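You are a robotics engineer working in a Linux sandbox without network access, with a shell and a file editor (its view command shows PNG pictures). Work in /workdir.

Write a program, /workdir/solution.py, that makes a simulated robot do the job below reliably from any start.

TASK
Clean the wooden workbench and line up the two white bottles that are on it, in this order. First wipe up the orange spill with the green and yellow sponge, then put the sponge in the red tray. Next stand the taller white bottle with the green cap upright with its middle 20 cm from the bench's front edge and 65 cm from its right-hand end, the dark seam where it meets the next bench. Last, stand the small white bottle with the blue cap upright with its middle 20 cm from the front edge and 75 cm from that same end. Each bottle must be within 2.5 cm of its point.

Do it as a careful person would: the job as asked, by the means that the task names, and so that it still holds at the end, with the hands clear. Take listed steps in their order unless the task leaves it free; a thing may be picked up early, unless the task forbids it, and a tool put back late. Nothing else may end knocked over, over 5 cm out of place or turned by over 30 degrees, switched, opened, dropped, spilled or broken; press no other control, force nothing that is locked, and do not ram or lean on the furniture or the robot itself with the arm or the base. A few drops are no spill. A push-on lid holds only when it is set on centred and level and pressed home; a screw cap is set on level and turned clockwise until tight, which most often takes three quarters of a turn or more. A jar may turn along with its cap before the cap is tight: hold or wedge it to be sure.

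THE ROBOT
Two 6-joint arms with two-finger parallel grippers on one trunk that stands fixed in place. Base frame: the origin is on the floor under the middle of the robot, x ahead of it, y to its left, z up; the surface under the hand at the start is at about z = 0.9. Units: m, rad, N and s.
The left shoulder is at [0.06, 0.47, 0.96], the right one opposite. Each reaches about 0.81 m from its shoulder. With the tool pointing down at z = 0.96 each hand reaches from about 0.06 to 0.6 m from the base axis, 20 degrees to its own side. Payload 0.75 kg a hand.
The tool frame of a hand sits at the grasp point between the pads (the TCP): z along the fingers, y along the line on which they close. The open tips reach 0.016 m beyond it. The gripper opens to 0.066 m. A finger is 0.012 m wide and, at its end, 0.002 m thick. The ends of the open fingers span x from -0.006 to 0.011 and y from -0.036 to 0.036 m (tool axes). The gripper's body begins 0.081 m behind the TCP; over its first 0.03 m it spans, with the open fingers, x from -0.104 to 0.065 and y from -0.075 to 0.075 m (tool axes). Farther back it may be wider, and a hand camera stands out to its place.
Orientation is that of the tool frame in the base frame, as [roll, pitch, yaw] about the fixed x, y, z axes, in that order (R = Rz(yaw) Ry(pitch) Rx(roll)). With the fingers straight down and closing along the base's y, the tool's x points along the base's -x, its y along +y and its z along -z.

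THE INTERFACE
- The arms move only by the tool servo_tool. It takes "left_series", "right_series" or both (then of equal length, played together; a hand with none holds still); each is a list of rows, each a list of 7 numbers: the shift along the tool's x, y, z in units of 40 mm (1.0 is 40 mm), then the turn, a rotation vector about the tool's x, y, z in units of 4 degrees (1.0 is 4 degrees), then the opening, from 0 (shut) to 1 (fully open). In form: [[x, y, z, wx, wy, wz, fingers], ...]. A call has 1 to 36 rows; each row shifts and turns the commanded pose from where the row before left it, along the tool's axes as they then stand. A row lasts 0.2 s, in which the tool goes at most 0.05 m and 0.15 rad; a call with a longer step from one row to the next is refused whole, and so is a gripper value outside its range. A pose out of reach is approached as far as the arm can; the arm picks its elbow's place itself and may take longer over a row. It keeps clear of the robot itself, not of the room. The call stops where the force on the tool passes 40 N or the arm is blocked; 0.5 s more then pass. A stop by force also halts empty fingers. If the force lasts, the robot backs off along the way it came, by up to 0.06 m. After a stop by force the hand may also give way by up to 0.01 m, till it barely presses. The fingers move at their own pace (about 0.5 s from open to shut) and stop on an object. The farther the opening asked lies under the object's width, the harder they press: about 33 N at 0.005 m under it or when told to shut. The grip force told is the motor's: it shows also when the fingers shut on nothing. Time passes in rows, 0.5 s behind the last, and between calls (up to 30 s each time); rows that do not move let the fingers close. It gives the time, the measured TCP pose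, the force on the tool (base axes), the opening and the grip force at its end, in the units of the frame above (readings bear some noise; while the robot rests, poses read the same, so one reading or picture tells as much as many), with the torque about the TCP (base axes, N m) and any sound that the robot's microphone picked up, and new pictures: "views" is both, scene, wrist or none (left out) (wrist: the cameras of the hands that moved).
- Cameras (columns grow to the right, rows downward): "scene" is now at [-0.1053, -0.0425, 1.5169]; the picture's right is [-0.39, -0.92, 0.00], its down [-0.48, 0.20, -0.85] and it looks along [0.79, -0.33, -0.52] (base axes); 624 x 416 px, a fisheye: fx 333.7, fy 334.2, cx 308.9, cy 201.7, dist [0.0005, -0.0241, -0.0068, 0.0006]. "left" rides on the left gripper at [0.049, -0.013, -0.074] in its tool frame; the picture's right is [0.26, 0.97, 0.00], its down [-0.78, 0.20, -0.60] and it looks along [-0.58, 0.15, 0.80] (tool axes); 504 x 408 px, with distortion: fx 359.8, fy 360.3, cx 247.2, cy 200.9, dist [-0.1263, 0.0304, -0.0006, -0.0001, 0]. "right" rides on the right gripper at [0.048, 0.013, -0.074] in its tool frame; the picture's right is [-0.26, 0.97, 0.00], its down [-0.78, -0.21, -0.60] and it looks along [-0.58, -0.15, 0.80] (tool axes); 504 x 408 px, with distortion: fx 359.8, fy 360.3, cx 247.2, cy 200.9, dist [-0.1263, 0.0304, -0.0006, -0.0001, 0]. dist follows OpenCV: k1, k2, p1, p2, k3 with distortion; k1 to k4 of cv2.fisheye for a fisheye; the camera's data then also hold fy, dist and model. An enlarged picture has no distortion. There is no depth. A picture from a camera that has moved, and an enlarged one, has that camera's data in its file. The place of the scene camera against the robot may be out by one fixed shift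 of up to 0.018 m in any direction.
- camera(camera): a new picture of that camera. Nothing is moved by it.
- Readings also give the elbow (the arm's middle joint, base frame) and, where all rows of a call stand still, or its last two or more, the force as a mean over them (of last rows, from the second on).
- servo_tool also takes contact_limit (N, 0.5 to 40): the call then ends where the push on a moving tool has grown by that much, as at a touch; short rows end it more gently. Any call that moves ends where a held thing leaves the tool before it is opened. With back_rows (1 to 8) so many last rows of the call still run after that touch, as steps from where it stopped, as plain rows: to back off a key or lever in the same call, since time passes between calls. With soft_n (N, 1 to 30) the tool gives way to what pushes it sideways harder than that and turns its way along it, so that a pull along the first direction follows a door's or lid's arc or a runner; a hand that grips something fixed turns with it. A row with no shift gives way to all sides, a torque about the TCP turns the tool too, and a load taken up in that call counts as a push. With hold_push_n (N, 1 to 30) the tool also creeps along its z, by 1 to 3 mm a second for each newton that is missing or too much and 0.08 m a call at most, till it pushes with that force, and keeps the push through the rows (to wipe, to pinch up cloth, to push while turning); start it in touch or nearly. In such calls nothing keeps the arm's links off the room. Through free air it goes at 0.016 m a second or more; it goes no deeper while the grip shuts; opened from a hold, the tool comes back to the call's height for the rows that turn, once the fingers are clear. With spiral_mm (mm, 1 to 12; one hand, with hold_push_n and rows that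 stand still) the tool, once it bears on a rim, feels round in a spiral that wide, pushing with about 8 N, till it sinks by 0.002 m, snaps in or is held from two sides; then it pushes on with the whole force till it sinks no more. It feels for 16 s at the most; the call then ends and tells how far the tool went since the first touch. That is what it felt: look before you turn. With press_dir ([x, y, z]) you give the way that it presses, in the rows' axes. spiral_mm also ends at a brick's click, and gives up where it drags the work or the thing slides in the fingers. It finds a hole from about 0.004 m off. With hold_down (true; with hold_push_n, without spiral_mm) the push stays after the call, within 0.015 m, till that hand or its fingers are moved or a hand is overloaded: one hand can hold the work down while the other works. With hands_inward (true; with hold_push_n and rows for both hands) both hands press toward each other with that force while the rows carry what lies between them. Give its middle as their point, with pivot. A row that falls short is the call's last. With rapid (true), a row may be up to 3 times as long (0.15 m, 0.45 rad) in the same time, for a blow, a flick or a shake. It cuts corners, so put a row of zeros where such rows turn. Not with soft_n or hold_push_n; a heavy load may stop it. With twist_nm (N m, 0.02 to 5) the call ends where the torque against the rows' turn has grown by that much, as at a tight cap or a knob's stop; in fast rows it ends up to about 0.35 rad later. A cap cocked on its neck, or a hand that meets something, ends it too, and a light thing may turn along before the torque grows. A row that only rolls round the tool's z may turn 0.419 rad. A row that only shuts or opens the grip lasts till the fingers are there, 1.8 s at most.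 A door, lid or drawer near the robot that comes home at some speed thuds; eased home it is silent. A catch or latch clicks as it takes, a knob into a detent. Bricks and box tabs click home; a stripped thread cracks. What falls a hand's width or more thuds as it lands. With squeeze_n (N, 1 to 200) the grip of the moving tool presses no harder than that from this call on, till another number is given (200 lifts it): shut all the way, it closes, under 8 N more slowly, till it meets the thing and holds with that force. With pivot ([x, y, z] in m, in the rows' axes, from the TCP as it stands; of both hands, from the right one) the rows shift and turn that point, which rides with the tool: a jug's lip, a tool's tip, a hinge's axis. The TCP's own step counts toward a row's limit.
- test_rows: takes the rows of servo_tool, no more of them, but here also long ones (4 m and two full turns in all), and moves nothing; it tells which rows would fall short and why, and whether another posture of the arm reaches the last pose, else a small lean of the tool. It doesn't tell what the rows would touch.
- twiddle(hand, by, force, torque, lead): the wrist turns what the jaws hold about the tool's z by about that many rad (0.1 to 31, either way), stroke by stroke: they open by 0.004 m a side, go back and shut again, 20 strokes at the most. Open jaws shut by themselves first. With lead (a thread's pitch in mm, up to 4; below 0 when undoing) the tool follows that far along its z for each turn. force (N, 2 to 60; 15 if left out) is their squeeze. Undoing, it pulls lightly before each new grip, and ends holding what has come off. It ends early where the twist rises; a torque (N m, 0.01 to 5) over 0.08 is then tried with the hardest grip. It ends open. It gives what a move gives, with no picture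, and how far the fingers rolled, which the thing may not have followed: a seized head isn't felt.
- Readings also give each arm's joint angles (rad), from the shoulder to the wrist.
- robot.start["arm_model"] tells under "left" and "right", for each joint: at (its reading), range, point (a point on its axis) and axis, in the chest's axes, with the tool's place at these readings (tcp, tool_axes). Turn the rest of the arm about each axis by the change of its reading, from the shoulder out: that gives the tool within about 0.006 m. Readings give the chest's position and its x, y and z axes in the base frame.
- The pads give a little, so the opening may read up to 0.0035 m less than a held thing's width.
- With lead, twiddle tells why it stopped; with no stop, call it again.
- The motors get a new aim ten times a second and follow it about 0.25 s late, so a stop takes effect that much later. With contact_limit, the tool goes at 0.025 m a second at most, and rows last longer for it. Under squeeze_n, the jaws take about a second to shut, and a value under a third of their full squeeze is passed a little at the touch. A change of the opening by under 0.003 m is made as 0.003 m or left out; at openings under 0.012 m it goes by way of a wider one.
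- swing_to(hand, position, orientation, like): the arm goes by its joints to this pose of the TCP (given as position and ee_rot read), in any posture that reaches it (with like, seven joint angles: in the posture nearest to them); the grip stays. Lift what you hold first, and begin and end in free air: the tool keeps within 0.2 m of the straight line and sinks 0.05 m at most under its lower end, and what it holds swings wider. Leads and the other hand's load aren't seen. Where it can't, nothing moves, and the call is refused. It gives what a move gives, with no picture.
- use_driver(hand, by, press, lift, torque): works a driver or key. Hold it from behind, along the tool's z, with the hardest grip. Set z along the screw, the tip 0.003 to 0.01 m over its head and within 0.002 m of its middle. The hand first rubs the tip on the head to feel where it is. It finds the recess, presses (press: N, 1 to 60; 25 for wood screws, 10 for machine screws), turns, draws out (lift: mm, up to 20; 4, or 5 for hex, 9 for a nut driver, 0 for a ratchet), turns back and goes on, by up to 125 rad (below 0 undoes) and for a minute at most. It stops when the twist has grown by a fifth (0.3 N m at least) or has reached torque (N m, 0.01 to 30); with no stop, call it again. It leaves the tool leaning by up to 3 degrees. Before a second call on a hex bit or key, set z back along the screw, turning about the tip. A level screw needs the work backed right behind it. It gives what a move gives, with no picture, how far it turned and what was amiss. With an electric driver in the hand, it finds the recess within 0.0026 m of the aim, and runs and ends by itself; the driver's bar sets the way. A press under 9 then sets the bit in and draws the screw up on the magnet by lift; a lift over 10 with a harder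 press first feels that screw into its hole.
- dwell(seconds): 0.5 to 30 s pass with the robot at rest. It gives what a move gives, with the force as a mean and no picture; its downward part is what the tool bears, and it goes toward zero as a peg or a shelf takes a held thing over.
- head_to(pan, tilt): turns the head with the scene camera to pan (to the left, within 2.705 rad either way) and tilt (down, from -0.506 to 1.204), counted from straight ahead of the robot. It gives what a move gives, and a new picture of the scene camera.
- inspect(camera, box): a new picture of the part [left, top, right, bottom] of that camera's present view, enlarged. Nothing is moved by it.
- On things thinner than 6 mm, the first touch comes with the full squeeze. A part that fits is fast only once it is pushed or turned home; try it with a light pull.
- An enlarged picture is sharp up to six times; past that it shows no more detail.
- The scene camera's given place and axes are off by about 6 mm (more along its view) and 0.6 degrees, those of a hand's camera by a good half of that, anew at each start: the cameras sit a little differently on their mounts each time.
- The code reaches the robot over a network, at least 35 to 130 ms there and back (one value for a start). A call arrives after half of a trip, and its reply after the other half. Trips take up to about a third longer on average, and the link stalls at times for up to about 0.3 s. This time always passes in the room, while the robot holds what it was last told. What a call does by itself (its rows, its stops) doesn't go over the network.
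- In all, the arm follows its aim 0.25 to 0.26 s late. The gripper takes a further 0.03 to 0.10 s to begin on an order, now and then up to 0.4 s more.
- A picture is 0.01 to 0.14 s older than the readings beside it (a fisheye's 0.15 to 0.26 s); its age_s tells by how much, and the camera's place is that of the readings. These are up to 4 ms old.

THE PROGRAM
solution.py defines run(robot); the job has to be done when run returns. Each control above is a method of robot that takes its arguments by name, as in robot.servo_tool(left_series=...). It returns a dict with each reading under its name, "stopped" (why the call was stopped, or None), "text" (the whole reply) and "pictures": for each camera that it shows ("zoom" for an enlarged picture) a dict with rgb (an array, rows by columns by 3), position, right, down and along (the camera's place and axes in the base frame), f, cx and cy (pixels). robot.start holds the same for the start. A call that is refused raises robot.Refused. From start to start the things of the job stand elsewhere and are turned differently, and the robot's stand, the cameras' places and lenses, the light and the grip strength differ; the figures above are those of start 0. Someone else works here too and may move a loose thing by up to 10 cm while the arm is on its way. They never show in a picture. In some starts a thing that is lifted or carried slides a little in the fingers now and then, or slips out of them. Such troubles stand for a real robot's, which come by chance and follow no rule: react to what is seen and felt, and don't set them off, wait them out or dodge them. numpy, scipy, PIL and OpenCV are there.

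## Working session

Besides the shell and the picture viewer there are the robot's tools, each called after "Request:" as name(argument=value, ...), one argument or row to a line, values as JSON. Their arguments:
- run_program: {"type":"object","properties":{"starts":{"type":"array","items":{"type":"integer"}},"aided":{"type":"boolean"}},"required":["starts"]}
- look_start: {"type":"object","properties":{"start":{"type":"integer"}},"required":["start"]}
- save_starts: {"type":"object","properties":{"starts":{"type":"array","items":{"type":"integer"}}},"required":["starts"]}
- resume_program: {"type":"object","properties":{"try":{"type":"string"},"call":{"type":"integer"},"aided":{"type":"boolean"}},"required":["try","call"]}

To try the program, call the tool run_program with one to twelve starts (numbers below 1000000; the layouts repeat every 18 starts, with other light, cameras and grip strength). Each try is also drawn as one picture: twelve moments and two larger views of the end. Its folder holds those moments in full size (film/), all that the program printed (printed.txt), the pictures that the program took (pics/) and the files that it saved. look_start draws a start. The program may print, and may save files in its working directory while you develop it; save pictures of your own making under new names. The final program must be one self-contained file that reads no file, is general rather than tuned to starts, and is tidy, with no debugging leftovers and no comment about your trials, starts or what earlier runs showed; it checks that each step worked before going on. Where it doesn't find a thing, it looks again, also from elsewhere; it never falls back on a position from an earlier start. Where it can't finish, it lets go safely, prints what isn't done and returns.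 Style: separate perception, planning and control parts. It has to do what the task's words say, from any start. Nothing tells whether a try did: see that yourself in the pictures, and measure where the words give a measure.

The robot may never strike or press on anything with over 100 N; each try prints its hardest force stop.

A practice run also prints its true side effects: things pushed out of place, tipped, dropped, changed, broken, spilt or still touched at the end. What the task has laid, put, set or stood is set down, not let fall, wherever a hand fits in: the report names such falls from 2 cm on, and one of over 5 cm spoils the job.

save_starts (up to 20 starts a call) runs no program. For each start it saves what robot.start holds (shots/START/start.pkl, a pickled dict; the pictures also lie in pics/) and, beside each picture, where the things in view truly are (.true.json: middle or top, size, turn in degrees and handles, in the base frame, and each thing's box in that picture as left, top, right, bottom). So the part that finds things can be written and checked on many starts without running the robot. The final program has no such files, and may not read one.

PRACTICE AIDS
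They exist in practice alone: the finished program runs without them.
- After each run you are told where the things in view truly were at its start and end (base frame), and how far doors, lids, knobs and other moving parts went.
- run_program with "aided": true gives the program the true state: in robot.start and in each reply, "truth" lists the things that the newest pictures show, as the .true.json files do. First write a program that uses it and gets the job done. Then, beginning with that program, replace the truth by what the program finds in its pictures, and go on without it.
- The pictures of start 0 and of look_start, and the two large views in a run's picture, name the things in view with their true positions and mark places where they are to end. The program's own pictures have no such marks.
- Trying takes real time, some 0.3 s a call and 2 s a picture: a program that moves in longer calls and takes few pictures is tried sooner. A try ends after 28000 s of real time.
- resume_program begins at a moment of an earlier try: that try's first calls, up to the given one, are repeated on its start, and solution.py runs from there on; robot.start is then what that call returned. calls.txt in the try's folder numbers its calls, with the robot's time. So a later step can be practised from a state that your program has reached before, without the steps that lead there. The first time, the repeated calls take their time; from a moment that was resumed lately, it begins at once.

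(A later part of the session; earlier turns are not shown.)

Request:
run_program(
  starts=[1038,1039,1040,1041,1042,1043,1044,1045,1046],
)

```text
start 1038: the program ran to its end; ended at 178 s after 140 calls; force stops 0; side effects: none; picture: runs/057_start1038/film.png
truly, at the start (base frame, m): sponge middle [0.26, -0.168, 0.916]; red tray middle [0.438, -0.292, 0.922], turned 86.0 degrees; tyre sealant bottle middle [0.445, 0.058, 0.965], turned -90.0 degrees; tyre bench top top [0.368, -0.03, 0.9], turned -90.0 degrees; thread lock bottle middle [0.309, 0.077, 0.945], turned 145.0 degrees; tube patch middle [0.3, -0.37, 0.901], turned 90.0 degrees; tube patch middle [0.32, -0.41, 0.901], turned 90.0 degrees; tube patch middle [0.3, -0.45, 0.901], turned 90.0 degrees; air hose middle [0.637, -0.007, 0.912]; rubber mallet middle [0.545, 0.27, 0.929], turned 90.0 degrees
truly, at the end (base frame, m): sponge middle [0.441, -0.291, 0.92]; red tray middle [0.438, -0.292, 0.922], turned 86.0 degrees; tyre sealant bottle middle [0.421, -0.131, 0.965], turned -119.0 degrees; tyre bench top top [0.368, -0.03, 0.9], turned -90.0 degrees; thread lock bottle middle [0.416, -0.036, 0.945], turned 150.0 degrees; tube patch middle [0.3, -0.45, 0.901], turned 90.0 degrees; scooter wheel middle [0.37, 0.57, 0.925], turned -70.0 degrees; tube patch middle [0.32, -0.41, 0.901], turned 90.0 degrees; half-filled inner tube middle [0.4, -0.63, 0.915], turned 130.0 degrees; tube patch middle [0.3, -0.37, 0.901], turned 90.0 degrees; rubber mallet middle [0.545, 0.27, 0.929], turned 90.0 degrees; patch press start button middle [0.593, -0.65, 0.93], slid to -0.0 (shut 0.0, open 0.003); patch press power switch middle [0.58, -0.705, 0.924], turned to -0.0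 degrees (shut 0.0, open 50.0)
truly, parts that move: patch press start button slides from 0 (shut) to 3 (open) mm: -0 at the start, -0 to -0 on the way, -0 at the end; patch press power switch turns from 0 (shut) to 50 (open) degrees: -0 at the start, -0 to -0 on the way, -0 at the end; tyre inflator vent button slides from 0 (shut) to 3 (open) mm: -0 at the start, -0 to -0 on the way, -0 at the end; tyre inflator fill button slides from 0 (shut) to 3 (open) mm: -0 at the start, -0 to -0 on the way, -0 at the end; tyre inflator pressure dial turns from 0 (shut) to 120 (open) degrees: -0 at the start, -0 to -0 on the way, -0 at the end; bead breaker lever turns from 0 (shut) to 70 (open) degrees: -0 at the start, -0 to -0 on the way, -0 at the end; compressor power switch turns from 0 (shut) to 50 (open) degrees: -0 at the start, -0 to -0 on the way, -0 at the end
The job is done.

start 1039: the program ran to its end; ended at 174 s after 141 calls; force stops 0; side effects: none; picture: runs/057_start1039/film.png
truly, at the start (base frame, m): sponge middle [0.268, -0.129, 0.916]; red tray middle [0.459, -0.304, 0.922], turned -109.0 degrees; tyre sealant bottle middle [0.438, 0.204, 0.965], turned 57.0 degrees; tyre bench top top [0.368, 0.02, 0.9], turned -90.0 degrees; thread lock bottle middle [0.292, 0.17, 0.945], turned 67.0 degrees; tube patch middle [0.3, -0.32, 0.901], turned 90.0 degrees; tube patch middle [0.32, -0.36, 0.901], turned 90.0 degrees; tube patch middle [0.3, -0.4, 0.901], turned 90.0 degrees; air hose middle [0.637, 0.043, 0.912]
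truly, at the end (base frame, m): sponge middle [0.46, -0.317, 0.92]; red tray middle [0.459, -0.304, 0.922], turned -109.0 degrees; tyre sealant bottle middle [0.419, -0.084, 0.965], turned 8.0 degrees; tyre bench top top [0.368, 0.02, 0.9], turned -90.0 degrees; thread lock bottle middle [0.419, 0.015, 0.945], turned 59.0 degrees; half-filled inner tube middle [0.4, -0.58, 0.915], turned 130.0 degrees; tube patch middle [0.3, -0.4, 0.901], turned 90.0 degrees; scooter wheel middle [0.37, 0.62, 0.925], turned -70.0 degrees; tube patch middle [0.32, -0.36, 0.901], turned 90.0 degrees; tube patch middle [0.3, -0.32, 0.901], turned 90.0 degrees; rubber mallet middle [0.545, 0.32, 0.929], turned 90.0 degrees; patch press start button middle [0.593, -0.6, 0.93], slid to -0.0 (shut 0.0, open 0.003); patch press power switch middle [0.58, -0.655, 0.924], turned to -0.0 degrees (shut 0.0, open 50.0); half-filled inner tube middle [0.36, -0.85, 0.915], turned 130.0 degrees
truly, parts that move: patch press start button slides from 0 (shut) to 3 (open) mm: -0 at the start, -0 to -0 on the way, -0 at the end; patch press power switch turns from 0 (shut) to 50 (open) degrees: -0 at the start, -0 to -0 on the way, -0 at the end; tyre inflator vent button slides from 0 (shut) to 3 (open) mm: -0 at the start, -0 to -0 on the way, -0 at the end; tyre inflator fill button slides from 0 (shut) to 3 (open) mm: -0 at the start, -0 to -0 on the way, -0 at the end; tyre inflator pressure dial turns from 0 (shut) to 120 (open) degrees: -0 at the start, -0 to -0 on the way, -0 at the end; bead breaker lever turns from 0 (shut) to 70 (open) degrees: -0 at the start, -0 to -0 on the way, -0 at the end; compressor power switch turns from 0 (shut) to 50 (open) degrees: -0 at the start, -0 to -0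 on the way, -0 at the end
The job is done.

start 1040: the program ran to its end; ended at 175 s after 146 calls; force stops 0; side effects: none; picture: runs/057_start1040/film.png
truly, at the start (base frame, m): sponge middle [0.272, -0.129, 0.916]; red tray middle [0.442, -0.328, 0.922], turned -161.0 degrees; tyre sealant bottle middle [0.428, 0.133, 0.965], turned -65.0 degrees; tyre bench top top [0.368, 0.02, 0.9], turned -90.0 degrees; thread lock bottle middle [0.292, 0.114, 0.945], turned -82.0 degrees; tube patch middle [0.3, -0.32, 0.901], turned 90.0 degrees; tube patch middle [0.32, -0.36, 0.901], turned 90.0 degrees; tube patch middle [0.3, -0.4, 0.901], turned 90.0 degrees; air hose middle [0.637, 0.043, 0.912]; air chuck middle [0.71, -0.085, 0.957], turned -90.0 degrees
truly, at the end (base frame, m): sponge middle [0.447, -0.326, 0.92]; red tray middle [0.441, -0.328, 0.922], turned -161.0 degrees; tyre sealant bottle middle [0.42, -0.082, 0.965], turned -56.0 degrees; tyre bench top top [0.368, 0.02, 0.9], turned -90.0 degrees; thread lock bottle middle [0.419, 0.018, 0.945], turned -61.0 degrees; half-filled inner tube middle [0.4, -0.58, 0.915], turned 130.0 degrees; tube patch middle [0.3, -0.4, 0.901], turned 90.0 degrees; scooter wheel middle [0.37, 0.62, 0.925], turned -70.0 degrees; tube patch middle [0.32, -0.36, 0.901], turned 90.0 degrees; tube patch middle [0.3, -0.32, 0.901], turned 90.0 degrees; rubber mallet middle [0.545, 0.32, 0.929], turned 90.0 degrees; patch press start button middle [0.593, -0.6, 0.93], slid to -0.0 (shut 0.0, open 0.003); patch press power switch middle [0.58, -0.655, 0.924], turned to -0.0 degrees (shut 0.0, open 50.0); half-filled inner tube middle [0.36, -0.85, 0.915], turned 130.0 degrees
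truly, parts that move: patch press start button slides from 0 (shut) to 3 (open) mm: -0 at the start, -0 to -0 on the way, -0 at the end; patch press power switch turns from 0 (shut) to 50 (open) degrees: -0 at the start, -0 to -0 on the way, -0 at the end; tyre inflator vent button slides from 0 (shut) to 3 (open) mm: -0 at the start, -0 to -0 on the way, -0 at the end; tyre inflator fill button slides from 0 (shut) to 3 (open) mm: -0 at the start, -0 to -0 on the way, -0 at the end; tyre inflator pressure dial turns from 0 (shut) to 120 (open) degrees: -0 at the start, -0 to -0 on the way, -0 at the end; bead breaker lever turns from 0 (shut) to 70 (open) degrees: -0 at the start, -0 to -0 on the way, -0 at the end; compressor power switch turns from 0 (shut) to 50 (open) degrees: -0 at the start, -0 to -0 on the way, -0 at the end
The job is done.

start 1041: the program ran to its end; ended at 180 s after 146 calls; force stops 1, the hardest at 40 N; side effects: none; picture: runs/057_start1041/film.png
truly, at the start (base frame, m): sponge middle [0.313, -0.24, 0.916]; red tray middle [0.457, -0.224, 0.922], turned 85.0 degrees; tyre sealant bottle middle [0.474, 0.118, 0.965], turned -84.0 degrees; tyre bench top top [0.368, 0.02, 0.9], turned -90.0 degrees; thread lock bottle middle [0.39, 0.141, 0.945], turned -27.0 degrees; tube patch middle [0.3, -0.32, 0.901], turned 90.0 degrees; tube patch middle [0.32, -0.36, 0.901], turned 90.0 degrees; tube patch middle [0.3, -0.4, 0.901], turned 90.0 degrees; half-filled inner tube middle [0.4, -0.58, 0.915], turned 130.0 degrees; air hose middle [0.637, 0.043, 0.912]; air chuck middle [0.71, -0.085, 0.957], turned -90.0 degrees; rubber mallet middle [0.545, 0.32, 0.929], turned 90.0 degrees
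truly, at the end (base frame, m): sponge middle [0.455, -0.24, 0.92]; red tray middle [0.457, -0.224, 0.922], turned 85.0 degrees; tyre sealant bottle middle [0.421, -0.083, 0.965], turned -41.0 degrees; tyre bench top top [0.368, 0.02, 0.9], turned -90.0 degrees; thread lock bottle middle [0.419, 0.018, 0.945], turned -26.0 degrees; half-filled inner tube middle [0.4, -0.58, 0.915], turned 130.0 degrees; tube patch middle [0.3, -0.4, 0.901], turned 90.0 degrees; scooter wheel middle [0.37, 0.62, 0.925], turned -70.0 degrees; tube patch middle [0.32, -0.36, 0.901], turned 90.0 degrees; tube patch middle [0.3, -0.32, 0.901], turned 90.0 degrees; rubber mallet middle [0.545, 0.32, 0.929], turned 90.0 degrees; patch press start button middle [0.593, -0.6, 0.93], slid to -0.0 (shut 0.0, open 0.003); patch press power switch middle [0.58, -0.655, 0.924], turned to -0.0 degrees (shut 0.0, open 50.0); half-filled inner tube middle [0.36, -0.85, 0.915], turned 130.0 degrees
truly, parts that move: patch press start button slides from 0 (shut) to 3 (open) mm: -0 at the start, -0 to -0 on the way, -0 at the end; patch press power switch turns from 0 (shut) to 50 (open) degrees: -0 at the start, -0 to -0 on the way, -0 at the end; tyre inflator vent button slides from 0 (shut) to 3 (open) mm: -0 at the start, -0 to -0 on the way, -0 at the end; tyre inflator fill button slides from 0 (shut) to 3 (open) mm: -0 at the start, -0 to -0 on the way, -0 at the end; tyre inflator pressure dial turns from 0 (shut) to 120 (open) degrees: -0 at the start, -0 to -0 on the way, -0 at the end; bead breaker lever turns from 0 (shut) to 70 (open) degrees: -0 at the start, -0 to -0 on the way, -0 at the end; compressor power switch turns from 0 (shut) to 50 (open) degrees: -0 at the start, -0 to -0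 on the way, -0 at the end; compressor drain valve turns from 0 (shut) to 90 (open) degrees: -0 at the start, -0 to -0 on the way, -0 at the end
The job is done.

start 1042: the program ran to its end; ended at 162 s after 137 calls; force stops 0; side effects: none; picture: runs/057_start1042/film.png
truly, at the start (base frame, m): sponge middle [0.329, -0.211, 0.916]; red tray middle [0.476, -0.302, 0.922], turned 91.0 degrees; tyre sealant bottle middle [0.447, 0.028, 0.965], turned -124.0 degrees; tyre bench top top [0.368, -0.03, 0.9], turned -90.0 degrees; thread lock bottle middle [0.377, 0.068, 0.945], turned -97.0 degrees; tube patch middle [0.3, -0.37, 0.901], turned 90.0 degrees; tube patch middle [0.32, -0.41, 0.901], turned 90.0 degrees; tube patch middle [0.3, -0.45, 0.901], turned 90.0 degrees; air hose middle [0.637, -0.006, 0.912]; half-filled inner tube middle [0.4, -0.63, 0.915], turned 130.0 degrees; rubber mallet middle [0.545, 0.27, 0.929], turned 90.0 degrees; air chuck middle [0.71, -0.135, 0.957], turned -90.0 degrees
truly, at the end (base frame, m): sponge middle [0.473, -0.319, 0.92]; red tray middle [0.476, -0.302, 0.922], turned 91.0 degrees; tyre sealant bottle middle [0.425, -0.129, 0.965], turned -172.0 degrees; tyre bench top top [0.368, -0.03, 0.9], turned -90.0 degrees; thread lock bottle middle [0.42, -0.03, 0.945], turned -106.0 degrees; tube patch middle [0.3, -0.45, 0.901], turned 90.0 degrees; scooter wheel middle [0.37, 0.57, 0.925], turned -70.0 degrees; tube patch middle [0.32, -0.41, 0.901], turned 90.0 degrees; half-filled inner tube middle [0.4, -0.63, 0.915], turned 130.0 degrees; tube patch middle [0.3, -0.37, 0.901], turned 90.0 degrees; rubber mallet middle [0.545, 0.27, 0.929], turned 90.0 degrees; patch press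 start button middle [0.593, -0.65, 0.93], slid to -0.0 (shut 0.0, open 0.003); patch press power switch middle [0.581, -0.705, 0.924], turned to -0.0 degrees (shut 0.0, open 50.0)
truly, parts that move: patch press start button slides from 0 (shut) to 3 (open) mm: -0 at the start, -0 to -0 on the way, -0 at the end; patch press power switch turns from 0 (shut) to 50 (open) degrees: -0 at the start, -0 to -0 on the way, -0 at the end; tyre inflator vent button slides from 0 (shut) to 3 (open) mm: -0 at the start, -0 to -0 on the way, -0 at the end; tyre inflator fill button slides from 0 (shut) to 3 (open) mm: -0 at the start, -0 to -0 on the way, -0 at the end; tyre inflator pressure dial turns from 0 (shut) to 120 (open) degrees: -0 at the start, -0 to -0 on the way, -0 at the end; bead breaker lever turns from 0 (shut) to 70 (open) degrees: -0 at the start, -0 to -0 on the way, -0 at the end; compressor power switch turns from 0 (shut) to 50 (open) degrees: -0 at the start, -0 to -0 on the way, -0 at the end
The job is done.

start 1043: the program ran to its end; ended at 172 s after 142 calls; force stops 0; side effects: none; picture: runs/057_start1043/film.png
truly, at the start (base frame, m): sponge middle [0.363, -0.283, 0.916]; red tray middle [0.504, -0.294, 0.922], turned 101.0 degrees; tyre sealant bottle middle [0.473, 0.062, 0.965], turned 25.0 degrees; tyre bench top top [0.418, -0.03, 0.9], turned -90.0 degrees; thread lock bottle middle [0.287, 0.089, 0.945], turned 155.0 degrees; tube patch middle [0.35, -0.37, 0.901], turned 90.0 degrees; tube patch middle [0.37, -0.41, 0.901], turned 90.0 degrees; tube patch middle [0.35, -0.45, 0.901], turned 90.0 degrees; air hose middle [0.687, -0.007, 0.912]
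truly, at the end (base frame, m): sponge middle [0.508, -0.302, 0.92]; red tray middle [0.504, -0.294, 0.922], turned 101.0 degrees; tyre sealant bottle middle [0.466, -0.127, 0.965], turned 3.0 degrees; tyre bench top top [0.418, -0.03, 0.9], turned -90.0 degrees; thread lock bottle middle [0.466, -0.031, 0.945], turned 133.0 degrees; tube patch middle [0.35, -0.45, 0.901], turned 90.0 degrees; tube patch middle [0.37, -0.41, 0.901], turned 90.0 degrees; scooter wheel middle [0.42, 0.57, 0.925], turned -70.0 degrees; tube patch middle [0.35, -0.37, 0.901], turned 90.0 degrees; half-filled inner tube middle [0.45, -0.63, 0.915], turned 130.0 degrees; rubber mallet middle [0.595, 0.27, 0.929], turned 90.0 degrees; patch press start button middle [0.643, -0.65, 0.93], slid to -0.0 (shut 0.0, open 0.003)
truly, parts that move: patch press start button slides from 0 (shut) to 3 (open) mm: -0 at the start, -0 to -0 on the way, -0 at the end; patch press power switch turns from 0 (shut) to 50 (open) degrees: -0 at the start, -0 to -0 on the way, -0 at the end; tyre inflator vent button slides from 0 (shut) to 3 (open) mm: -0 at the start, -0 to -0 on the way, -0 at the end; tyre inflator fill button slides from 0 (shut) to 3 (open) mm: -0 at the start, -0 to -0 on the way, -0 at the end; tyre inflator pressure dial turns from 0 (shut) to 120 (open) degrees: -0 at the start, -0 to -0 on the way, -0 at the end; bead breaker lever turns from 0 (shut) to 70 (open) degrees: -0 at the start, -0 to -0 on the way, -0 at the end
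The job is done.

start 1044: the program ran to its end; ended at 168 s after 139 calls; force stops 0; side effects: none; picture: runs/057_start1044/film.png
truly, at the start (base frame, m): sponge middle [0.308, -0.208, 0.916]; red tray middle [0.498, -0.268, 0.922], turned 81.0 degrees; tyre sealant bottle middle [0.475, 0.054, 0.965], turned -173.0 degrees; tyre bench top top [0.418, -0.03, 0.9], turned -90.0 degrees; thread lock bottle middle [0.338, 0.041, 0.945], turned -64.0 degrees; tube patch middle [0.35, -0.37, 0.901], turned 90.0 degrees; tube patch middle [0.37, -0.41, 0.901], turned 90.0 degrees; tube patch middle [0.35, -0.45, 0.901], turned 90.0 degrees; air hose middle [0.687, -0.007, 0.912]
truly, at the end (base frame, m): sponge middle [0.498, -0.278, 0.92]; red tray middle [0.498, -0.268, 0.922], turned 81.0 degrees; tyre sealant bottle middle [0.471, -0.134, 0.965], turned -160.0 degrees; tyre bench top top [0.418, -0.03, 0.9], turned -90.0 degrees; thread lock bottle middle [0.474, -0.031, 0.945], turned -78.0 degrees; tube patch middle [0.35, -0.45, 0.901], turned 90.0 degrees; scooter wheel middle [0.42, 0.57, 0.925], turned -70.0 degrees; tube patch middle [0.37, -0.41, 0.901], turned 90.0 degrees; tube patch middle [0.35, -0.37, 0.901], turned 90.0 degrees; half-filled inner tube middle [0.45, -0.63, 0.915], turned 130.0 degrees; rubber mallet middle [0.595, 0.27, 0.929], turned 90.0 degrees
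truly, parts that move: tyre inflator vent button slides from 0 (shut) to 3 (open) mm: -0 at the start, -0 to -0 on the way, -0 at the end; tyre inflator fill button slides from 0 (shut) to 3 (open) mm: -0 at the start, -0 to -0 on the way, -0 at the end; tyre inflator pressure dial turns from 0 (shut) to 120 (open) degrees: -0 at the start, -0 to -0 on the way, -0 at the end; bead breaker lever turns from 0 (shut) to 70 (open) degrees: -0 at the start, -0 to -0 on the way, -0 at the end; patch press start button slides from 0 (shut) to 3 (open) mm: -0 at the start, -0 to -0 on the way, -0 at the end
The job is done.

start 1045: the program ran to its end; ended at 204 s after 161 calls; force stops 1, the hardest at 40 N; side effects: none; picture: runs/057_start1045/film.png
truly, at the start (base frame, m): sponge middle [0.261, 0.021, 0.916]; red tray middle [0.45, -0.18, 0.922], turned 90.0 degrees; tyre sealant bottle middle [0.428, 0.266, 0.965], turned -68.0 degrees; tyre bench top top [0.368, 0.12, 0.9], turned -90.0 degrees; thread lock bottle middle [0.323, 0.281, 0.945], turned -138.0 degrees; tube patch middle [0.3, -0.22, 0.901], turned 90.0 degrees; tube patch middle [0.32, -0.26, 0.901], turned 90.0 degrees; tube patch middle [0.3, -0.3, 0.901], turned 90.0 degrees; air hose middle [0.637, 0.143, 0.912]; air chuck middle [0.71, 0.015, 0.957], turned -90.0 degrees
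truly, at the end (base frame, m): sponge middle [0.458, -0.201, 0.92]; red tray middle [0.448, -0.181, 0.922], turned 91.0 degrees; tyre sealant bottle middle [0.421, 0.016, 0.965], turned -72.0 degrees; tyre bench top top [0.368, 0.12, 0.9], turned -90.0 degrees; thread lock bottle middle [0.423, 0.119, 0.945], turned -162.0 degrees; half-filled inner tube middle [0.4, -0.48, 0.915], turned 130.0 degrees; tube patch middle [0.3, -0.3, 0.901], turned 90.0 degrees; half-filled inner tube middle [0.36, -0.75, 0.915], turned 130.0 degrees; tube patch middle [0.32, -0.26, 0.901], turned 90.0 degrees; rubber mallet middle [0.545, 0.42, 0.929], turned 90.0 degrees; scooter wheel middle [0.37, 0.72, 0.925], turned -70.0 degrees; patch press power switch middle [0.58, -0.555, 0.924], turned to -0.0 degrees (shut 0.0, open 50.0); patch press start button middle [0.593, -0.5, 0.93], slid to -0.0 (shut 0.0, open 0.003); tube patch middle [0.3, -0.22, 0.901], turned 90.0 degrees
truly, parts that move: patch press power switch turns from 0 (shut) to 50 (open) degrees: -0 at the start, -0 to -0 on the way, -0 at the end; patch press start button slides from 0 (shut) to 3 (open) mm: -0 at the start, -0 to -0 on the way, -0 at the end; tyre inflator vent button slides from 0 (shut) to 3 (open) mm: -0 at the start, -0 to -0 on the way, -0 at the end; tyre inflator fill button slides from 0 (shut) to 3 (open) mm: -0 at the start, -0 to -0 on the way, -0 at the end; tyre inflator pressure dial turns from 0 (shut) to 120 (open) degrees: -0 at the start, -0 to -0 on the way, -0 at the end; bead breaker lever turns from 0 (shut) to 70 (open) degrees: -0 at the start, -0 to -0 on the way, -0 at the end; compressor power switch turns from 0 (shut) to 50 (open) degrees: -0 at the start, -0 to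 -0 on the way, -0 at the end
The job is done.

start 1046: the program ran to its end; ended at 172 s after 142 calls; force stops 1, the hardest at 40 N; side effects: none; picture: runs/057_start1046/film.png
truly, at the start (base frame, m): sponge middle [0.449, -0.091, 0.916]; red tray middle [0.455, -0.283, 0.922], turned 74.0 degrees; tyre sealant bottle middle [0.457, 0.163, 0.965], turned 166.0 degrees; tyre bench top top [0.368, 0.07, 0.9], turned -90.0 degrees; thread lock bottle middle [0.356, 0.157, 0.945], turned 57.0 degrees; half-filled inner tube middle [0.36, -0.8, 0.915], turned 130.0 degrees; half-filled inner tube middle [0.4, -0.53, 0.915], turned 130.0 degrees; patch press power switch middle [0.58, -0.605, 0.924], turned to -0.0 degrees (shut 0.0, open 50.0); brake disc middle [0.33, -1.01, 0.907], turned 90.0 degrees; air hose middle [0.637, 0.093, 0.912]; rubber mallet middle [0.545, 0.37, 0.929], turned 90.0 degrees; disc checker turntable middle [0.698, -0.83, 0.935], turned to 0.0 degrees (shut 0.0, open 360.0); tube patch middle [0.3, -0.35, 0.901], turned 90.0 degrees
truly, at the end (base frame, m): sponge middle [0.45, -0.296, 0.92]; red tray middle [0.456, -0.283, 0.922], turned 74.0 degrees; tyre sealant bottle middle [0.413, -0.032, 0.965], turned 147.0 degrees; tyre bench top top [0.368, 0.07, 0.9], turned -90.0 degrees; thread lock bottle middle [0.419, 0.069, 0.945], turned 38.0 degrees; half-filled inner tube middle [0.4, -0.53, 0.915], turned 130.0 degrees; tube patch middle [0.3, -0.35, 0.901], turned 90.0 degrees; scooter wheel middle [0.37, 0.67, 0.925], turned -70.0 degrees; tube patch middle [0.32, -0.31, 0.901], turned 90.0 degrees; rubber mallet middle [0.545, 0.37, 0.929], turned 90.0 degrees; tube patch middle [0.3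, -0.27, 0.901], turned 90.0 degrees; half-filled inner tube middle [0.36, -0.8, 0.915], turned 130.0 degrees; patch press start button middle [0.593, -0.55, 0.93], slid to -0.0 (shut 0.0, open 0.003); patch press power switch middle [0.58, -0.605, 0.924], turned to -0.0 degrees (shut 0.0, open 50.0)
truly, parts that move: patch press power switch turns from 0 (shut) to 50 (open) degrees: -0 at the start, -0 to -0 on the way, -0 at the end; disc checker turntable turns from 0 (shut) to 360 (open) degrees: 0 at the start, 0 to 0 on the way, 0 at the end; patch press start button slides from 0 (shut) to 3 (open) mm: -0 at the start, -0 to -0 on the way, -0 at the end; bead breaker lever turns from 0 (shut) to 70 (open) degrees: -0 at the start, -0 to -0 on the way, -0 at the end; tyre inflator vent button slides from 0 (shut) to 3 (open) mm: -0 at the start, -0 to -0 on the way, -0 at the end; tyre inflator fill button slides from 0 (shut) to 3 (open) mm: -0 at the start, -0 to -0 on the way, -0 at the end; tyre inflator pressure dial turns from 0 (shut) to 120 (open) degrees: -0 at the start, -0 to -0 on the way, -0 at the end; compressor power switch turns from 0 (shut) to 50 (open) degrees: -0 at the start, -0 to -0 on the way, -0 at the end
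The job is done.
```

Request:
run_program(
  starts=[1047,1048,1049,1050,1051,1052,1053,1054,1055],
)

```text
start 1047: the program ran to its end; ended at 203 s after 173 calls; force stops 0; side effects: none; picture: runs/058_start1047/film.png
truly, at the start (base frame, m): sponge middle [0.272, -0.16, 0.916]; red tray middle [0.446, -0.335, 0.922], turned -94.0 degrees; tyre sealant bottle middle [0.433, 0.192, 0.965], turned 91.0 degrees; tyre bench top top [0.368, 0.02, 0.9], turned -90.0 degrees; thread lock bottle middle [0.365, 0.185, 0.945], turned 148.0 degrees; tube patch middle [0.3, -0.32, 0.901], turned 90.0 degrees; tube patch middle [0.32, -0.36, 0.901], turned 90.0 degrees; tube patch middle [0.3, -0.4, 0.901], turned 90.0 degrees; air hose middle [0.637, 0.043, 0.912]; air chuck middle [0.71, -0.085, 0.957], turned -90.0 degrees
truly, at the end (base frame, m): sponge middle [0.445, -0.353, 0.92]; red tray middle [0.446, -0.335, 0.922], turned -94.0 degrees; tyre sealant bottle middle [0.41, -0.076, 0.965], turned 160.0 degrees; tyre bench top top [0.368, 0.02, 0.9], turned -90.0 degrees; thread lock bottle middle [0.416, 0.018, 0.945], turned -176.0 degrees; half-filled inner tube middle [0.4, -0.58, 0.915], turned 130.0 degrees; tube patch middle [0.3, -0.4, 0.901], turned 90.0 degrees; scooter wheel middle [0.37, 0.62, 0.925], turned -70.0 degrees; tube patch middle [0.32, -0.36, 0.901], turned 90.0 degrees; tube patch middle [0.3, -0.32, 0.901], turned 90.0 degrees; rubber mallet middle [0.545, 0.32, 0.929], turned 90.0 degrees; patch press start button middle [0.593, -0.6, 0.93], slid to -0.0 (shut 0.0, open 0.003); patch press power switch middle [0.58, -0.655, 0.924], turned to -0.0 degrees (shut 0.0, open 50.0); half-filled inner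 tube middle [0.36, -0.85, 0.915], turned 130.0 degrees
truly, parts that move: patch press start button slides from 0 (shut) to 3 (open) mm: -0 at the start, -0 to -0 on the way, -0 at the end; patch press power switch turns from 0 (shut) to 50 (open) degrees: -0 at the start, -0 to -0 on the way, -0 at the end; tyre inflator vent button slides from 0 (shut) to 3 (open) mm: -0 at the start, -0 to -0 on the way, -0 at the end; tyre inflator fill button slides from 0 (shut) to 3 (open) mm: -0 at the start, -0 to -0 on the way, -0 at the end; tyre inflator pressure dial turns from 0 (shut) to 120 (open) degrees: -0 at the start, -0 to -0 on the way, -0 at the end; bead breaker lever turns from 0 (shut) to 70 (open) degrees: -0 at the start, -0 to -0 on the way, -0 at the end; compressor power switch turns from 0 (shut) to 50 (open) degrees: -0 at the start, -0 to -0 on the way, -0 at the end; compressor drain valve turns from 0 (shut) to 90 (open) degrees: -0 at the start, -0 to -0 on the way, -0 at the end
The job is done.

start 1048: the program ran to its end; ended at 165 s after 139 calls; force stops 0; side effects: none; picture: runs/058_start1048/film.png
truly, at the start (base frame, m): sponge middle [0.324, -0.212, 0.916]; red tray middle [0.468, -0.333, 0.922], turned 180.0 degrees; tyre sealant bottle middle [0.426, 0.131, 0.965], turned -106.0 degrees; tyre bench top top [0.368, 0.02, 0.9], turned -90.0 degrees; thread lock bottle middle [0.365, 0.122, 0.945], turned -98.0 degrees; tube patch middle [0.3, -0.32, 0.901], turned 90.0 degrees; tube patch middle [0.32, -0.36, 0.901], turned 90.0 degrees; tube patch middle [0.3, -0.4, 0.901], turned 90.0 degrees; half-filled inner tube middle [0.4, -0.58, 0.915], turned 130.0 degrees; air hose middle [0.637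, 0.043, 0.912]; air chuck middle [0.71, -0.085, 0.957], turned -90.0 degrees
truly, at the end (base frame, m): sponge middle [0.482, -0.332, 0.92]; red tray middle [0.468, -0.333, 0.922], turned 180.0 degrees; tyre sealant bottle middle [0.41, -0.082, 0.965], turned -49.0 degrees; tyre bench top top [0.368, 0.02, 0.9], turned -90.0 degrees; thread lock bottle middle [0.42, 0.016, 0.945], turned -103.0 degrees; half-filled inner tube middle [0.4, -0.58, 0.915], turned 130.0 degrees; tube patch middle [0.3, -0.4, 0.901], turned 90.0 degrees; scooter wheel middle [0.37, 0.62, 0.925], turned -70.0 degrees; tube patch middle [0.32, -0.36, 0.901], turned 90.0 degrees; tube patch middle [0.3, -0.32, 0.901], turned 90.0 degrees; rubber mallet middle [0.545, 0.32, 0.929], turned 90.0 degrees; patch press start button middle [0.593, -0.6, 0.93], slid to -0.0 (shut 0.0, open 0.003); patch press power switch middle [0.58, -0.655, 0.924], turned to -0.0 degrees (shut 0.0, open 50.0); half-filled inner tube middle [0.36, -0.85, 0.915], turned 130.0 degrees
truly, parts that move: patch press start button slides from 0 (shut) to 3 (open) mm: -0 at the start, -0 to -0 on the way, -0 at the end; patch press power switch turns from 0 (shut) to 50 (open) degrees: -0 at the start, -0 to -0 on the way, -0 at the end; tyre inflator vent button slides from 0 (shut) to 3 (open) mm: -0 at the start, -0 to -0 on the way, -0 at the end; tyre inflator fill button slides from 0 (shut) to 3 (open) mm: -0 at the start, -0 to -0 on the way, -0 at the end; tyre inflator pressure dial turns from 0 (shut) to 120 (open) degrees: -0 at the start, -0 to -0 on the way, -0 at the end; bead breaker lever turns from 0 (shut) to 70 (open) degrees: -0 at the start, -0 to -0 on the way, -0 at the end; compressor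 power switch turns from 0 (shut) to 50 (open) degrees: -0 at the start, -0 to -0 on the way, -0 at the end; compressor drain valve turns from 0 (shut) to 90 (open) degrees: -0 at the start, -0 to -0 on the way, -0 at the end
The job is done.

start 1049: the program ran to its end; ended at 171 s after 144 calls; force stops 0; side effects: none; picture: runs/058_start1049/film.png
truly, at the start (base frame, m): sponge middle [0.408, -0.208, 0.916]; red tray middle [0.475, -0.354, 0.922], turned -7.0 degrees; tyre sealant bottle middle [0.515, 0.1, 0.965], turned 126.0 degrees; tyre bench top top [0.418, 0.02, 0.9], turned -90.0 degrees; thread lock bottle middle [0.299, 0.128, 0.945], turned 60.0 degrees; tube patch middle [0.35, -0.32, 0.901], turned 90.0 degrees; tube patch middle [0.37, -0.36, 0.901], turned 90.0 degrees; tube patch middle [0.35, -0.4, 0.901], turned 90.0 degrees; air hose middle [0.687, 0.043, 0.912]
truly, at the end (base frame, m): sponge middle [0.485, -0.351, 0.92]; red tray middle [0.475, -0.355, 0.922], turned -7.0 degrees; tyre sealant bottle middle [0.468, -0.081, 0.965], turned 115.0 degrees; tyre bench top top [0.418, 0.02, 0.9], turned -90.0 degrees; thread lock bottle middle [0.472, 0.016, 0.945], turned 75.0 degrees; tube patch middle [0.35, -0.4, 0.901], turned 90.0 degrees; half-filled inner tube middle [0.45, -0.58, 0.915], turned 130.0 degrees; tube patch middle [0.37, -0.36, 0.901], turned 90.0 degrees; scooter wheel middle [0.42, 0.62, 0.925], turned -70.0 degrees; tube patch middle [0.35, -0.32, 0.901], turned 90.0 degrees; rubber mallet middle [0.595, 0.32, 0.929], turned 90.0 degrees; half-filled inner tube middle [0.41, -0.85, 0.915], turned 130.0 degrees; patch press start button middle [0.643, -0.6, 0.93], slid to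 -0.0 (shut 0.0, open 0.003)
truly, parts that move: patch press start button slides from 0 (shut) to 3 (open) mm: -0 at the start, -0 to -0 on the way, -0 at the end; patch press power switch turns from 0 (shut) to 50 (open) degrees: -0 at the start, -0 to -0 on the way, -0 at the end; tyre inflator vent button slides from 0 (shut) to 3 (open) mm: -0 at the start, -0 to -0 on the way, -0 at the end; tyre inflator fill button slides from 0 (shut) to 3 (open) mm: -0 at the start, -0 to -0 on the way, -0 at the end; tyre inflator pressure dial turns from 0 (shut) to 120 (open) degrees: -0 at the start, -0 to -0 on the way, -0 at the end; bead breaker lever turns from 0 (shut) to 70 (open) degrees: -0 at the start, -0 to -0 on the way, -0 at the end; compressor power switch turns from 0 (shut) to 50 (open) degrees: -0 at the start, -0 to -0 on the way, -0 at the end
The job is done.

start 1050: the program ran to its end; ended at 158 s after 136 calls; force stops 0; side effects: none; picture: runs/058_start1050/film.png
truly, at the start (base frame, m): sponge middle [0.351, -0.063, 0.916]; red tray middle [0.481, -0.232, 0.922], turned -9.0 degrees; tyre sealant bottle middle [0.502, 0.095, 0.965], turned -90.0 degrees; tyre bench top top [0.418, 0.02, 0.9], turned -90.0 degrees; thread lock bottle middle [0.317, 0.088, 0.945], turned 66.0 degrees; tube patch middle [0.35, -0.32, 0.901], turned 90.0 degrees; tube patch middle [0.37, -0.36, 0.901], turned 90.0 degrees; tube patch middle [0.35, -0.4, 0.901], turned 90.0 degrees; air hose middle [0.687, 0.043, 0.912]
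truly, at the end (base frame, m): sponge middle [0.472, -0.231, 0.92]; red tray middle [0.481, -0.232, 0.922], turned -9.0 degrees; tyre sealant bottle middle [0.468, -0.078, 0.965], turned -113.0 degrees; tyre bench top top [0.418, 0.02, 0.9], turned -90.0 degrees; thread lock bottle middle [0.469, 0.018, 0.945], turned 64.0 degrees; tube patch middle [0.35, -0.4, 0.901], turned 90.0 degrees; half-filled inner tube middle [0.45, -0.58, 0.915], turned 130.0 degrees; tube patch middle [0.37, -0.36, 0.901], turned 90.0 degrees; scooter wheel middle [0.42, 0.62, 0.925], turned -70.0 degrees; tube patch middle [0.35, -0.32, 0.901], turned 90.0 degrees; rubber mallet middle [0.595, 0.32, 0.929], turned 90.0 degrees; half-filled inner tube middle [0.41, -0.85, 0.915], turned 130.0 degrees; patch press start button middle [0.643, -0.6, 0.93], slid to -0.0 (shut 0.0, open 0.003)
truly, parts that move: patch press start button slides from 0 (shut) to 3 (open) mm: -0 at the start, -0 to -0 on the way, -0 at the end; patch press power switch turns from 0 (shut) to 50 (open) degrees: -0 at the start, -0 to -0 on the way, -0 at the end; tyre inflator vent button slides from 0 (shut) to 3 (open) mm: -0 at the start, -0 to -0 on the way, -0 at the end; tyre inflator fill button slides from 0 (shut) to 3 (open) mm: -0 at the start, -0 to -0 on the way, -0 at the end; tyre inflator pressure dial turns from 0 (shut) to 120 (open) degrees: -0 at the start, -0 to -0 on the way, -0 at the end; bead breaker lever turns from 0 (shut) to 70 (open) degrees: -0 at the start, -0 to -0 on the way, -0 at the end; compressor power switch turns from 0 (shut) to 50 (open) degrees: -0 at the start, -0 to -0 on the way, -0 at the end
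The job is done.

start 1051: the program ran to its end; ended at 163 s after 138 calls; force stops 0; side effects: none; picture: runs/058_start1051/film.png
truly, at the start (base frame, m): sponge middle [0.3, -0.16, 0.916]; red tray middle [0.454, -0.326, 0.922], turned -70.0 degrees; tyre sealant bottle middle [0.426, 0.099, 0.965], turned 60.0 degrees; tyre bench top top [0.368, 0.02, 0.9], turned -90.0 degrees; thread lock bottle middle [0.304, 0.106, 0.945], turned -68.0 degrees; tube patch middle [0.3, -0.32, 0.901], turned 90.0 degrees; tube patch middle [0.32, -0.36, 0.901], turned 90.0 degrees; tube patch middle [0.3, -0.4, 0.901], turned 90.0 degrees; air hose middle [0.637, 0.043, 0.912]; air chuck middle [0.71, -0.085, 0.957], turned -90.0 degrees
truly, at the end (base frame, m): sponge middle [0.455, -0.329, 0.92]; red tray middle [0.454, -0.326, 0.922], turned -70.0 degrees; tyre sealant bottle middle [0.418, -0.081, 0.965], turned 70.0 degrees; tyre bench top top [0.368, 0.02, 0.9], turned -90.0 degrees; thread lock bottle middle [0.419, 0.017, 0.945], turned -70.0 degrees; half-filled inner tube middle [0.4, -0.58, 0.915], turned 130.0 degrees; tube patch middle [0.3, -0.4, 0.901], turned 90.0 degrees; scooter wheel middle [0.37, 0.62, 0.925], turned -70.0 degrees; tube patch middle [0.32, -0.36, 0.901], turned 90.0 degrees; tube patch middle [0.3, -0.32, 0.901], turned 90.0 degrees; rubber mallet middle [0.545, 0.32, 0.929], turned 90.0 degrees; patch press start button middle [0.593, -0.6, 0.93], slid to -0.0 (shut 0.0, open 0.003); patch press power switch middle [0.58, -0.655, 0.924], turned to -0.0 degrees (shut 0.0, open 50.0); half-filled inner tube middle [0.36, -0.85, 0.915], turned 130.0 degrees
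truly, parts that move: patch press start button slides from 0 (shut) to 3 (open) mm: -0 at the start, -0 to -0 on the way, -0 at the end; patch press power switch turns from 0 (shut) to 50 (open) degrees: -0 at the start, -0 to -0 on the way, -0 at the end; tyre inflator vent button slides from 0 (shut) to 3 (open) mm: -0 at the start, -0 to -0 on the way, -0 at the end; tyre inflator fill button slides from 0 (shut) to 3 (open) mm: -0 at the start, -0 to -0 on the way, -0 at the end; tyre inflator pressure dial turns from 0 (shut) to 120 (open) degrees: -0 at the start, -0 to -0 on the way, -0 at the end; bead breaker lever turns from 0 (shut) to 70 (open) degrees: -0 at the start, -0 to -0 on the way, -0 at the end
The job is done.

start 1052: the program ran to its end; ended at 163 s after 137 calls; force stops 0; side effects: none; picture: runs/058_start1052/film.png
truly, at the start (base frame, m): sponge middle [0.316, -0.14, 0.916]; red tray middle [0.481, -0.149, 0.922], turned -180.0 degrees; tyre sealant bottle middle [0.483, 0.178, 0.965], turned -26.0 degrees; tyre bench top top [0.418, 0.07, 0.9], turned -90.0 degrees; thread lock bottle middle [0.401, 0.179, 0.945], turned -2.0 degrees; tube patch middle [0.35, -0.27, 0.901], turned 90.0 degrees; tube patch middle [0.37, -0.31, 0.901], turned 90.0 degrees; tube patch middle [0.35, -0.35, 0.901], turned 90.0 degrees
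truly, at the end (base frame, m): sponge middle [0.471, -0.15, 0.92]; red tray middle [0.481, -0.149, 0.922], turned -180.0 degrees; tyre sealant bottle middle [0.469, -0.033, 0.965], turned 7.0 degrees; tyre bench top top [0.418, 0.07, 0.9], turned -90.0 degrees; thread lock bottle middle [0.47, 0.066, 0.945], turned 5.0 degrees; half-filled inner tube middle [0.45, -0.53, 0.915], turned 130.0 degrees; tube patch middle [0.35, -0.35, 0.901], turned 90.0 degrees; tube patch middle [0.37, -0.31, 0.901], turned 90.0 degrees; scooter wheel middle [0.42, 0.67, 0.925], turned -70.0 degrees; tube patch middle [0.35, -0.27, 0.901], turned 90.0 degrees; half-filled inner tube middle [0.41, -0.8, 0.915], turned 130.0 degrees; rubber mallet middle [0.595, 0.37, 0.929], turned 90.0 degrees; patch press power switch middle [0.63, -0.605, 0.924], turned to -0.0 degrees (shut 0.0, open 50.0); patch press start button middle [0.643, -0.55, 0.93], slid to -0.0 (shut 0.0, open 0.003)
truly, parts that move: patch press power switch turns from 0 (shut) to 50 (open) degrees: -0 at the start, -0 to -0 on the way, -0 at the end; patch press start button slides from 0 (shut) to 3 (open) mm: -0 at the start, -0 to -0 on the way, -0 at the end; tyre inflator vent button slides from 0 (shut) to 3 (open) mm: -0 at the start, -0 to -0 on the way, -0 at the end; tyre inflator fill button slides from 0 (shut) to 3 (open) mm: -0 at the start, -0 to -0 on the way, -0 at the end; tyre inflator pressure dial turns from 0 (shut) to 120 (open) degrees: -0 at the start, -0 to -0 on the way, -0 at the end; bead breaker lever turns from 0 (shut) to 70 (open) degrees: -0 at the start, -0 to -0 on the way, -0 at the end; compressor power switch turns from 0 (shut) to 50 (open) degrees: -0 at the start, -0 to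 -0 on the way, -0 at the end
The job is done.

start 1053: the program ran to its end; ended at 183 s after 148 calls; force stops 0; side effects: sponge was let fall 2 cm into its place; picture: runs/058_start1053/film.png
truly, at the start (base frame, m): sponge middle [0.41, -0.147, 0.916]; red tray middle [0.525, -0.343, 0.922], turned 91.0 degrees; tyre sealant bottle middle [0.489, 0.169, 0.965], turned 92.0 degrees; tyre bench top top [0.418, 0.02, 0.9], turned -90.0 degrees; thread lock bottle middle [0.429, 0.196, 0.945], turned 52.0 degrees; tube patch middle [0.35, -0.32, 0.901], turned 90.0 degrees; tube patch middle [0.37, -0.36, 0.901], turned 90.0 degrees; tube patch middle [0.35, -0.4, 0.901], turned 90.0 degrees
truly, at the end (base frame, m): sponge middle [0.532, -0.346, 0.92]; red tray middle [0.525, -0.344, 0.922], turned 91.0 degrees; tyre sealant bottle middle [0.468, -0.08, 0.965], turned 42.0 degrees; tyre bench top top [0.418, 0.02, 0.9], turned -90.0 degrees; thread lock bottle middle [0.471, 0.016, 0.945], turned 75.0 degrees; tube patch middle [0.35, -0.4, 0.901], turned 90.0 degrees; half-filled inner tube middle [0.45, -0.58, 0.915], turned 130.0 degrees; tube patch middle [0.37, -0.36, 0.901], turned 90.0 degrees; scooter wheel middle [0.42, 0.62, 0.925], turned -70.0 degrees; tube patch middle [0.35, -0.32, 0.901], turned 90.0 degrees; rubber mallet middle [0.595, 0.32, 0.929], turned 90.0 degrees; half-filled inner tube middle [0.41, -0.85, 0.915], turned 130.0 degrees; patch press start button middle [0.643, -0.6, 0.93], slid to -0.0 (shut 0.0, open 0.003)
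truly, parts that move: patch press start button slides from 0 (shut) to 3 (open) mm: -0 at the start, -0 to -0 on the way, -0 at the end; patch press power switch turns from 0 (shut) to 50 (open) degrees: -0 at the start, -0 to -0 on the way, -0 at the end; tyre inflator vent button slides from 0 (shut) to 3 (open) mm: -0 at the start, -0 to -0 on the way, -0 at the end; tyre inflator fill button slides from 0 (shut) to 3 (open) mm: -0 at the start, -0 to -0 on the way, -0 at the end; tyre inflator pressure dial turns from 0 (shut) to 120 (open) degrees: -0 at the start, -0 to -0 on the way, -0 at the end; bead breaker lever turns from 0 (shut) to 70 (open) degrees: -0 at the start, -0 to -0 on the way, -0 at the end; compressor power switch turns from 0 (shut) to 50 (open) degrees: -0 at the start, -0 to -0 on the way, -0 at the end
The job is done.

start 1054: the program ran to its end; ended at 167 s after 143 calls; force stops 0; side effects: none; picture: runs/058_start1054/film.png
truly, at the start (base frame, m): sponge middle [0.405, -0.148, 0.916]; red tray middle [0.447, -0.337, 0.922], turned 167.0 degrees; tyre sealant bottle middle [0.441, 0.126, 0.965], turned 99.0 degrees; tyre bench top top [0.368, 0.02, 0.9], turned -90.0 degrees; thread lock bottle middle [0.261, 0.155, 0.945], turned -34.0 degrees; tube patch middle [0.3, -0.32, 0.901], turned 90.0 degrees; tube patch middle [0.32, -0.36, 0.901], turned 90.0 degrees; tube patch middle [0.3, -0.4, 0.901], turned 90.0 degrees; air hose middle [0.637, 0.044, 0.912]; air chuck middle [0.71, -0.085, 0.957], turned -90.0 degrees
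truly, at the end (base frame, m): sponge middle [0.45, -0.338, 0.92]; red tray middle [0.447, -0.337, 0.922], turned 167.0 degrees; tyre sealant bottle middle [0.418, -0.081, 0.965], turned 102.0 degrees; tyre bench top top [0.368, 0.02, 0.9], turned -90.0 degrees; thread lock bottle middle [0.42, 0.017, 0.945], turned -33.0 degrees; half-filled inner tube middle [0.4, -0.58, 0.915], turned 130.0 degrees; tube patch middle [0.3, -0.4, 0.901], turned 90.0 degrees; scooter wheel middle [0.37, 0.62, 0.925], turned -70.0 degrees; tube patch middle [0.32, -0.36, 0.901], turned 90.0 degrees; tube patch middle [0.3, -0.32, 0.901], turned 90.0 degrees; rubber mallet middle [0.545, 0.32, 0.929], turned 90.0 degrees; patch press start button middle [0.593, -0.6, 0.93], slid to -0.0 (shut 0.0, open 0.003); patch press power switch middle [0.581, -0.655, 0.924], turned to -0.0 degrees (shut 0.0, open 50.0); half-filled inner tube middle [0.36, -0.85, 0.915], turned 130.0 degrees
truly, parts that move: patch press start button slides from 0 (shut) to 3 (open) mm: -0 at the start, -0 to -0 on the way, -0 at the end; patch press power switch turns from 0 (shut) to 50 (open) degrees: -0 at the start, -0 to -0 on the way, -0 at the end; tyre inflator vent button slides from 0 (shut) to 3 (open) mm: -0 at the start, -0 to -0 on the way, -0 at the end; tyre inflator fill button slides from 0 (shut) to 3 (open) mm: -0 at the start, -0 to -0 on the way, -0 at the end; tyre inflator pressure dial turns from 0 (shut) to 120 (open) degrees: -0 at the start, -0 to -0 on the way, -0 at the end; bead breaker lever turns from 0 (shut) to 70 (open) degrees: -0 at the start, -0 to -0 on the way, -0 at the end; compressor power switch turns from 0 (shut) to 50 (open) degrees: -0 at the start, -0 to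 -0 on the way, -0 at the end
The job is done.

start 1055: the program ran to its end; ended at 172 s after 141 calls; force stops 0; side effects: none; picture: runs/058_start1055/film.png
truly, at the start (base frame, m): sponge middle [0.282, -0.176, 0.916]; red tray middle [0.456, -0.243, 0.922], turned -107.0 degrees; tyre sealant bottle middle [0.422, 0.122, 0.965], turned -136.0 degrees; tyre bench top top [0.368, 0.02, 0.9], turned -90.0 degrees; thread lock bottle middle [0.321, 0.107, 0.945], turned 114.0 degrees; tube patch middle [0.3, -0.32, 0.901], turned 90.0 degrees; tube patch middle [0.32, -0.36, 0.901], turned 90.0 degrees; tube patch middle [0.3, -0.4, 0.901], turned 90.0 degrees; air hose middle [0.637, 0.043, 0.912]
truly, at the end (base frame, m): sponge middle [0.449, -0.258, 0.92]; red tray middle [0.456, -0.243, 0.922], turned -107.0 degrees; tyre sealant bottle middle [0.418, -0.082, 0.965], turned -118.0 degrees; tyre bench top top [0.368, 0.02, 0.9], turned -90.0 degrees; thread lock bottle middle [0.42, 0.016, 0.945], turned 106.0 degrees; half-filled inner tube middle [0.4, -0.58, 0.915], turned 130.0 degrees; tube patch middle [0.3, -0.4, 0.901], turned 90.0 degrees; scooter wheel middle [0.37, 0.62, 0.925], turned -70.0 degrees; tube patch middle [0.32, -0.36, 0.901], turned 90.0 degrees; tube patch middle [0.3, -0.32, 0.901], turned 90.0 degrees; rubber mallet middle [0.545, 0.32, 0.929], turned 90.0 degrees; patch press start button middle [0.593, -0.6, 0.93], slid to -0.0 (shut 0.0, open 0.003); patch press power switch middle [0.58, -0.655, 0.924], turned to -0.0 degrees (shut 0.0, open 50.0); half-filled inner tube middle [0.36, -0.85, 0.915], turned 130.0 degrees
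truly, parts that move: patch press start button slides from 0 (shut) to 3 (open) mm: -0 at the start, -0 to -0 on the way, -0 at the end; patch press power switch turns from 0 (shut) to 50 (open) degrees: -0 at the start, -0 to -0 on the way, -0 at the end; tyre inflator vent button slides from 0 (shut) to 3 (open) mm: -0 at the start, -0 to -0 on the way, -0 at the end; tyre inflator fill button slides from 0 (shut) to 3 (open) mm: -0 at the start, -0 to -0 on the way, -0 at the end; tyre inflator pressure dial turns from 0 (shut) to 120 (open) degrees: -0 at the start, -0 to -0 on the way, -0 at the end; bead breaker lever turns from 0 (shut) to 70 (open) degrees: -0 at the start, -0 to -0 on the way, -0 at the end; compressor power switch turns from 0 (shut) to 50 (open) degrees: -0 at the start, -0 to -0 on the way, -0 at the end
The job is done.
```

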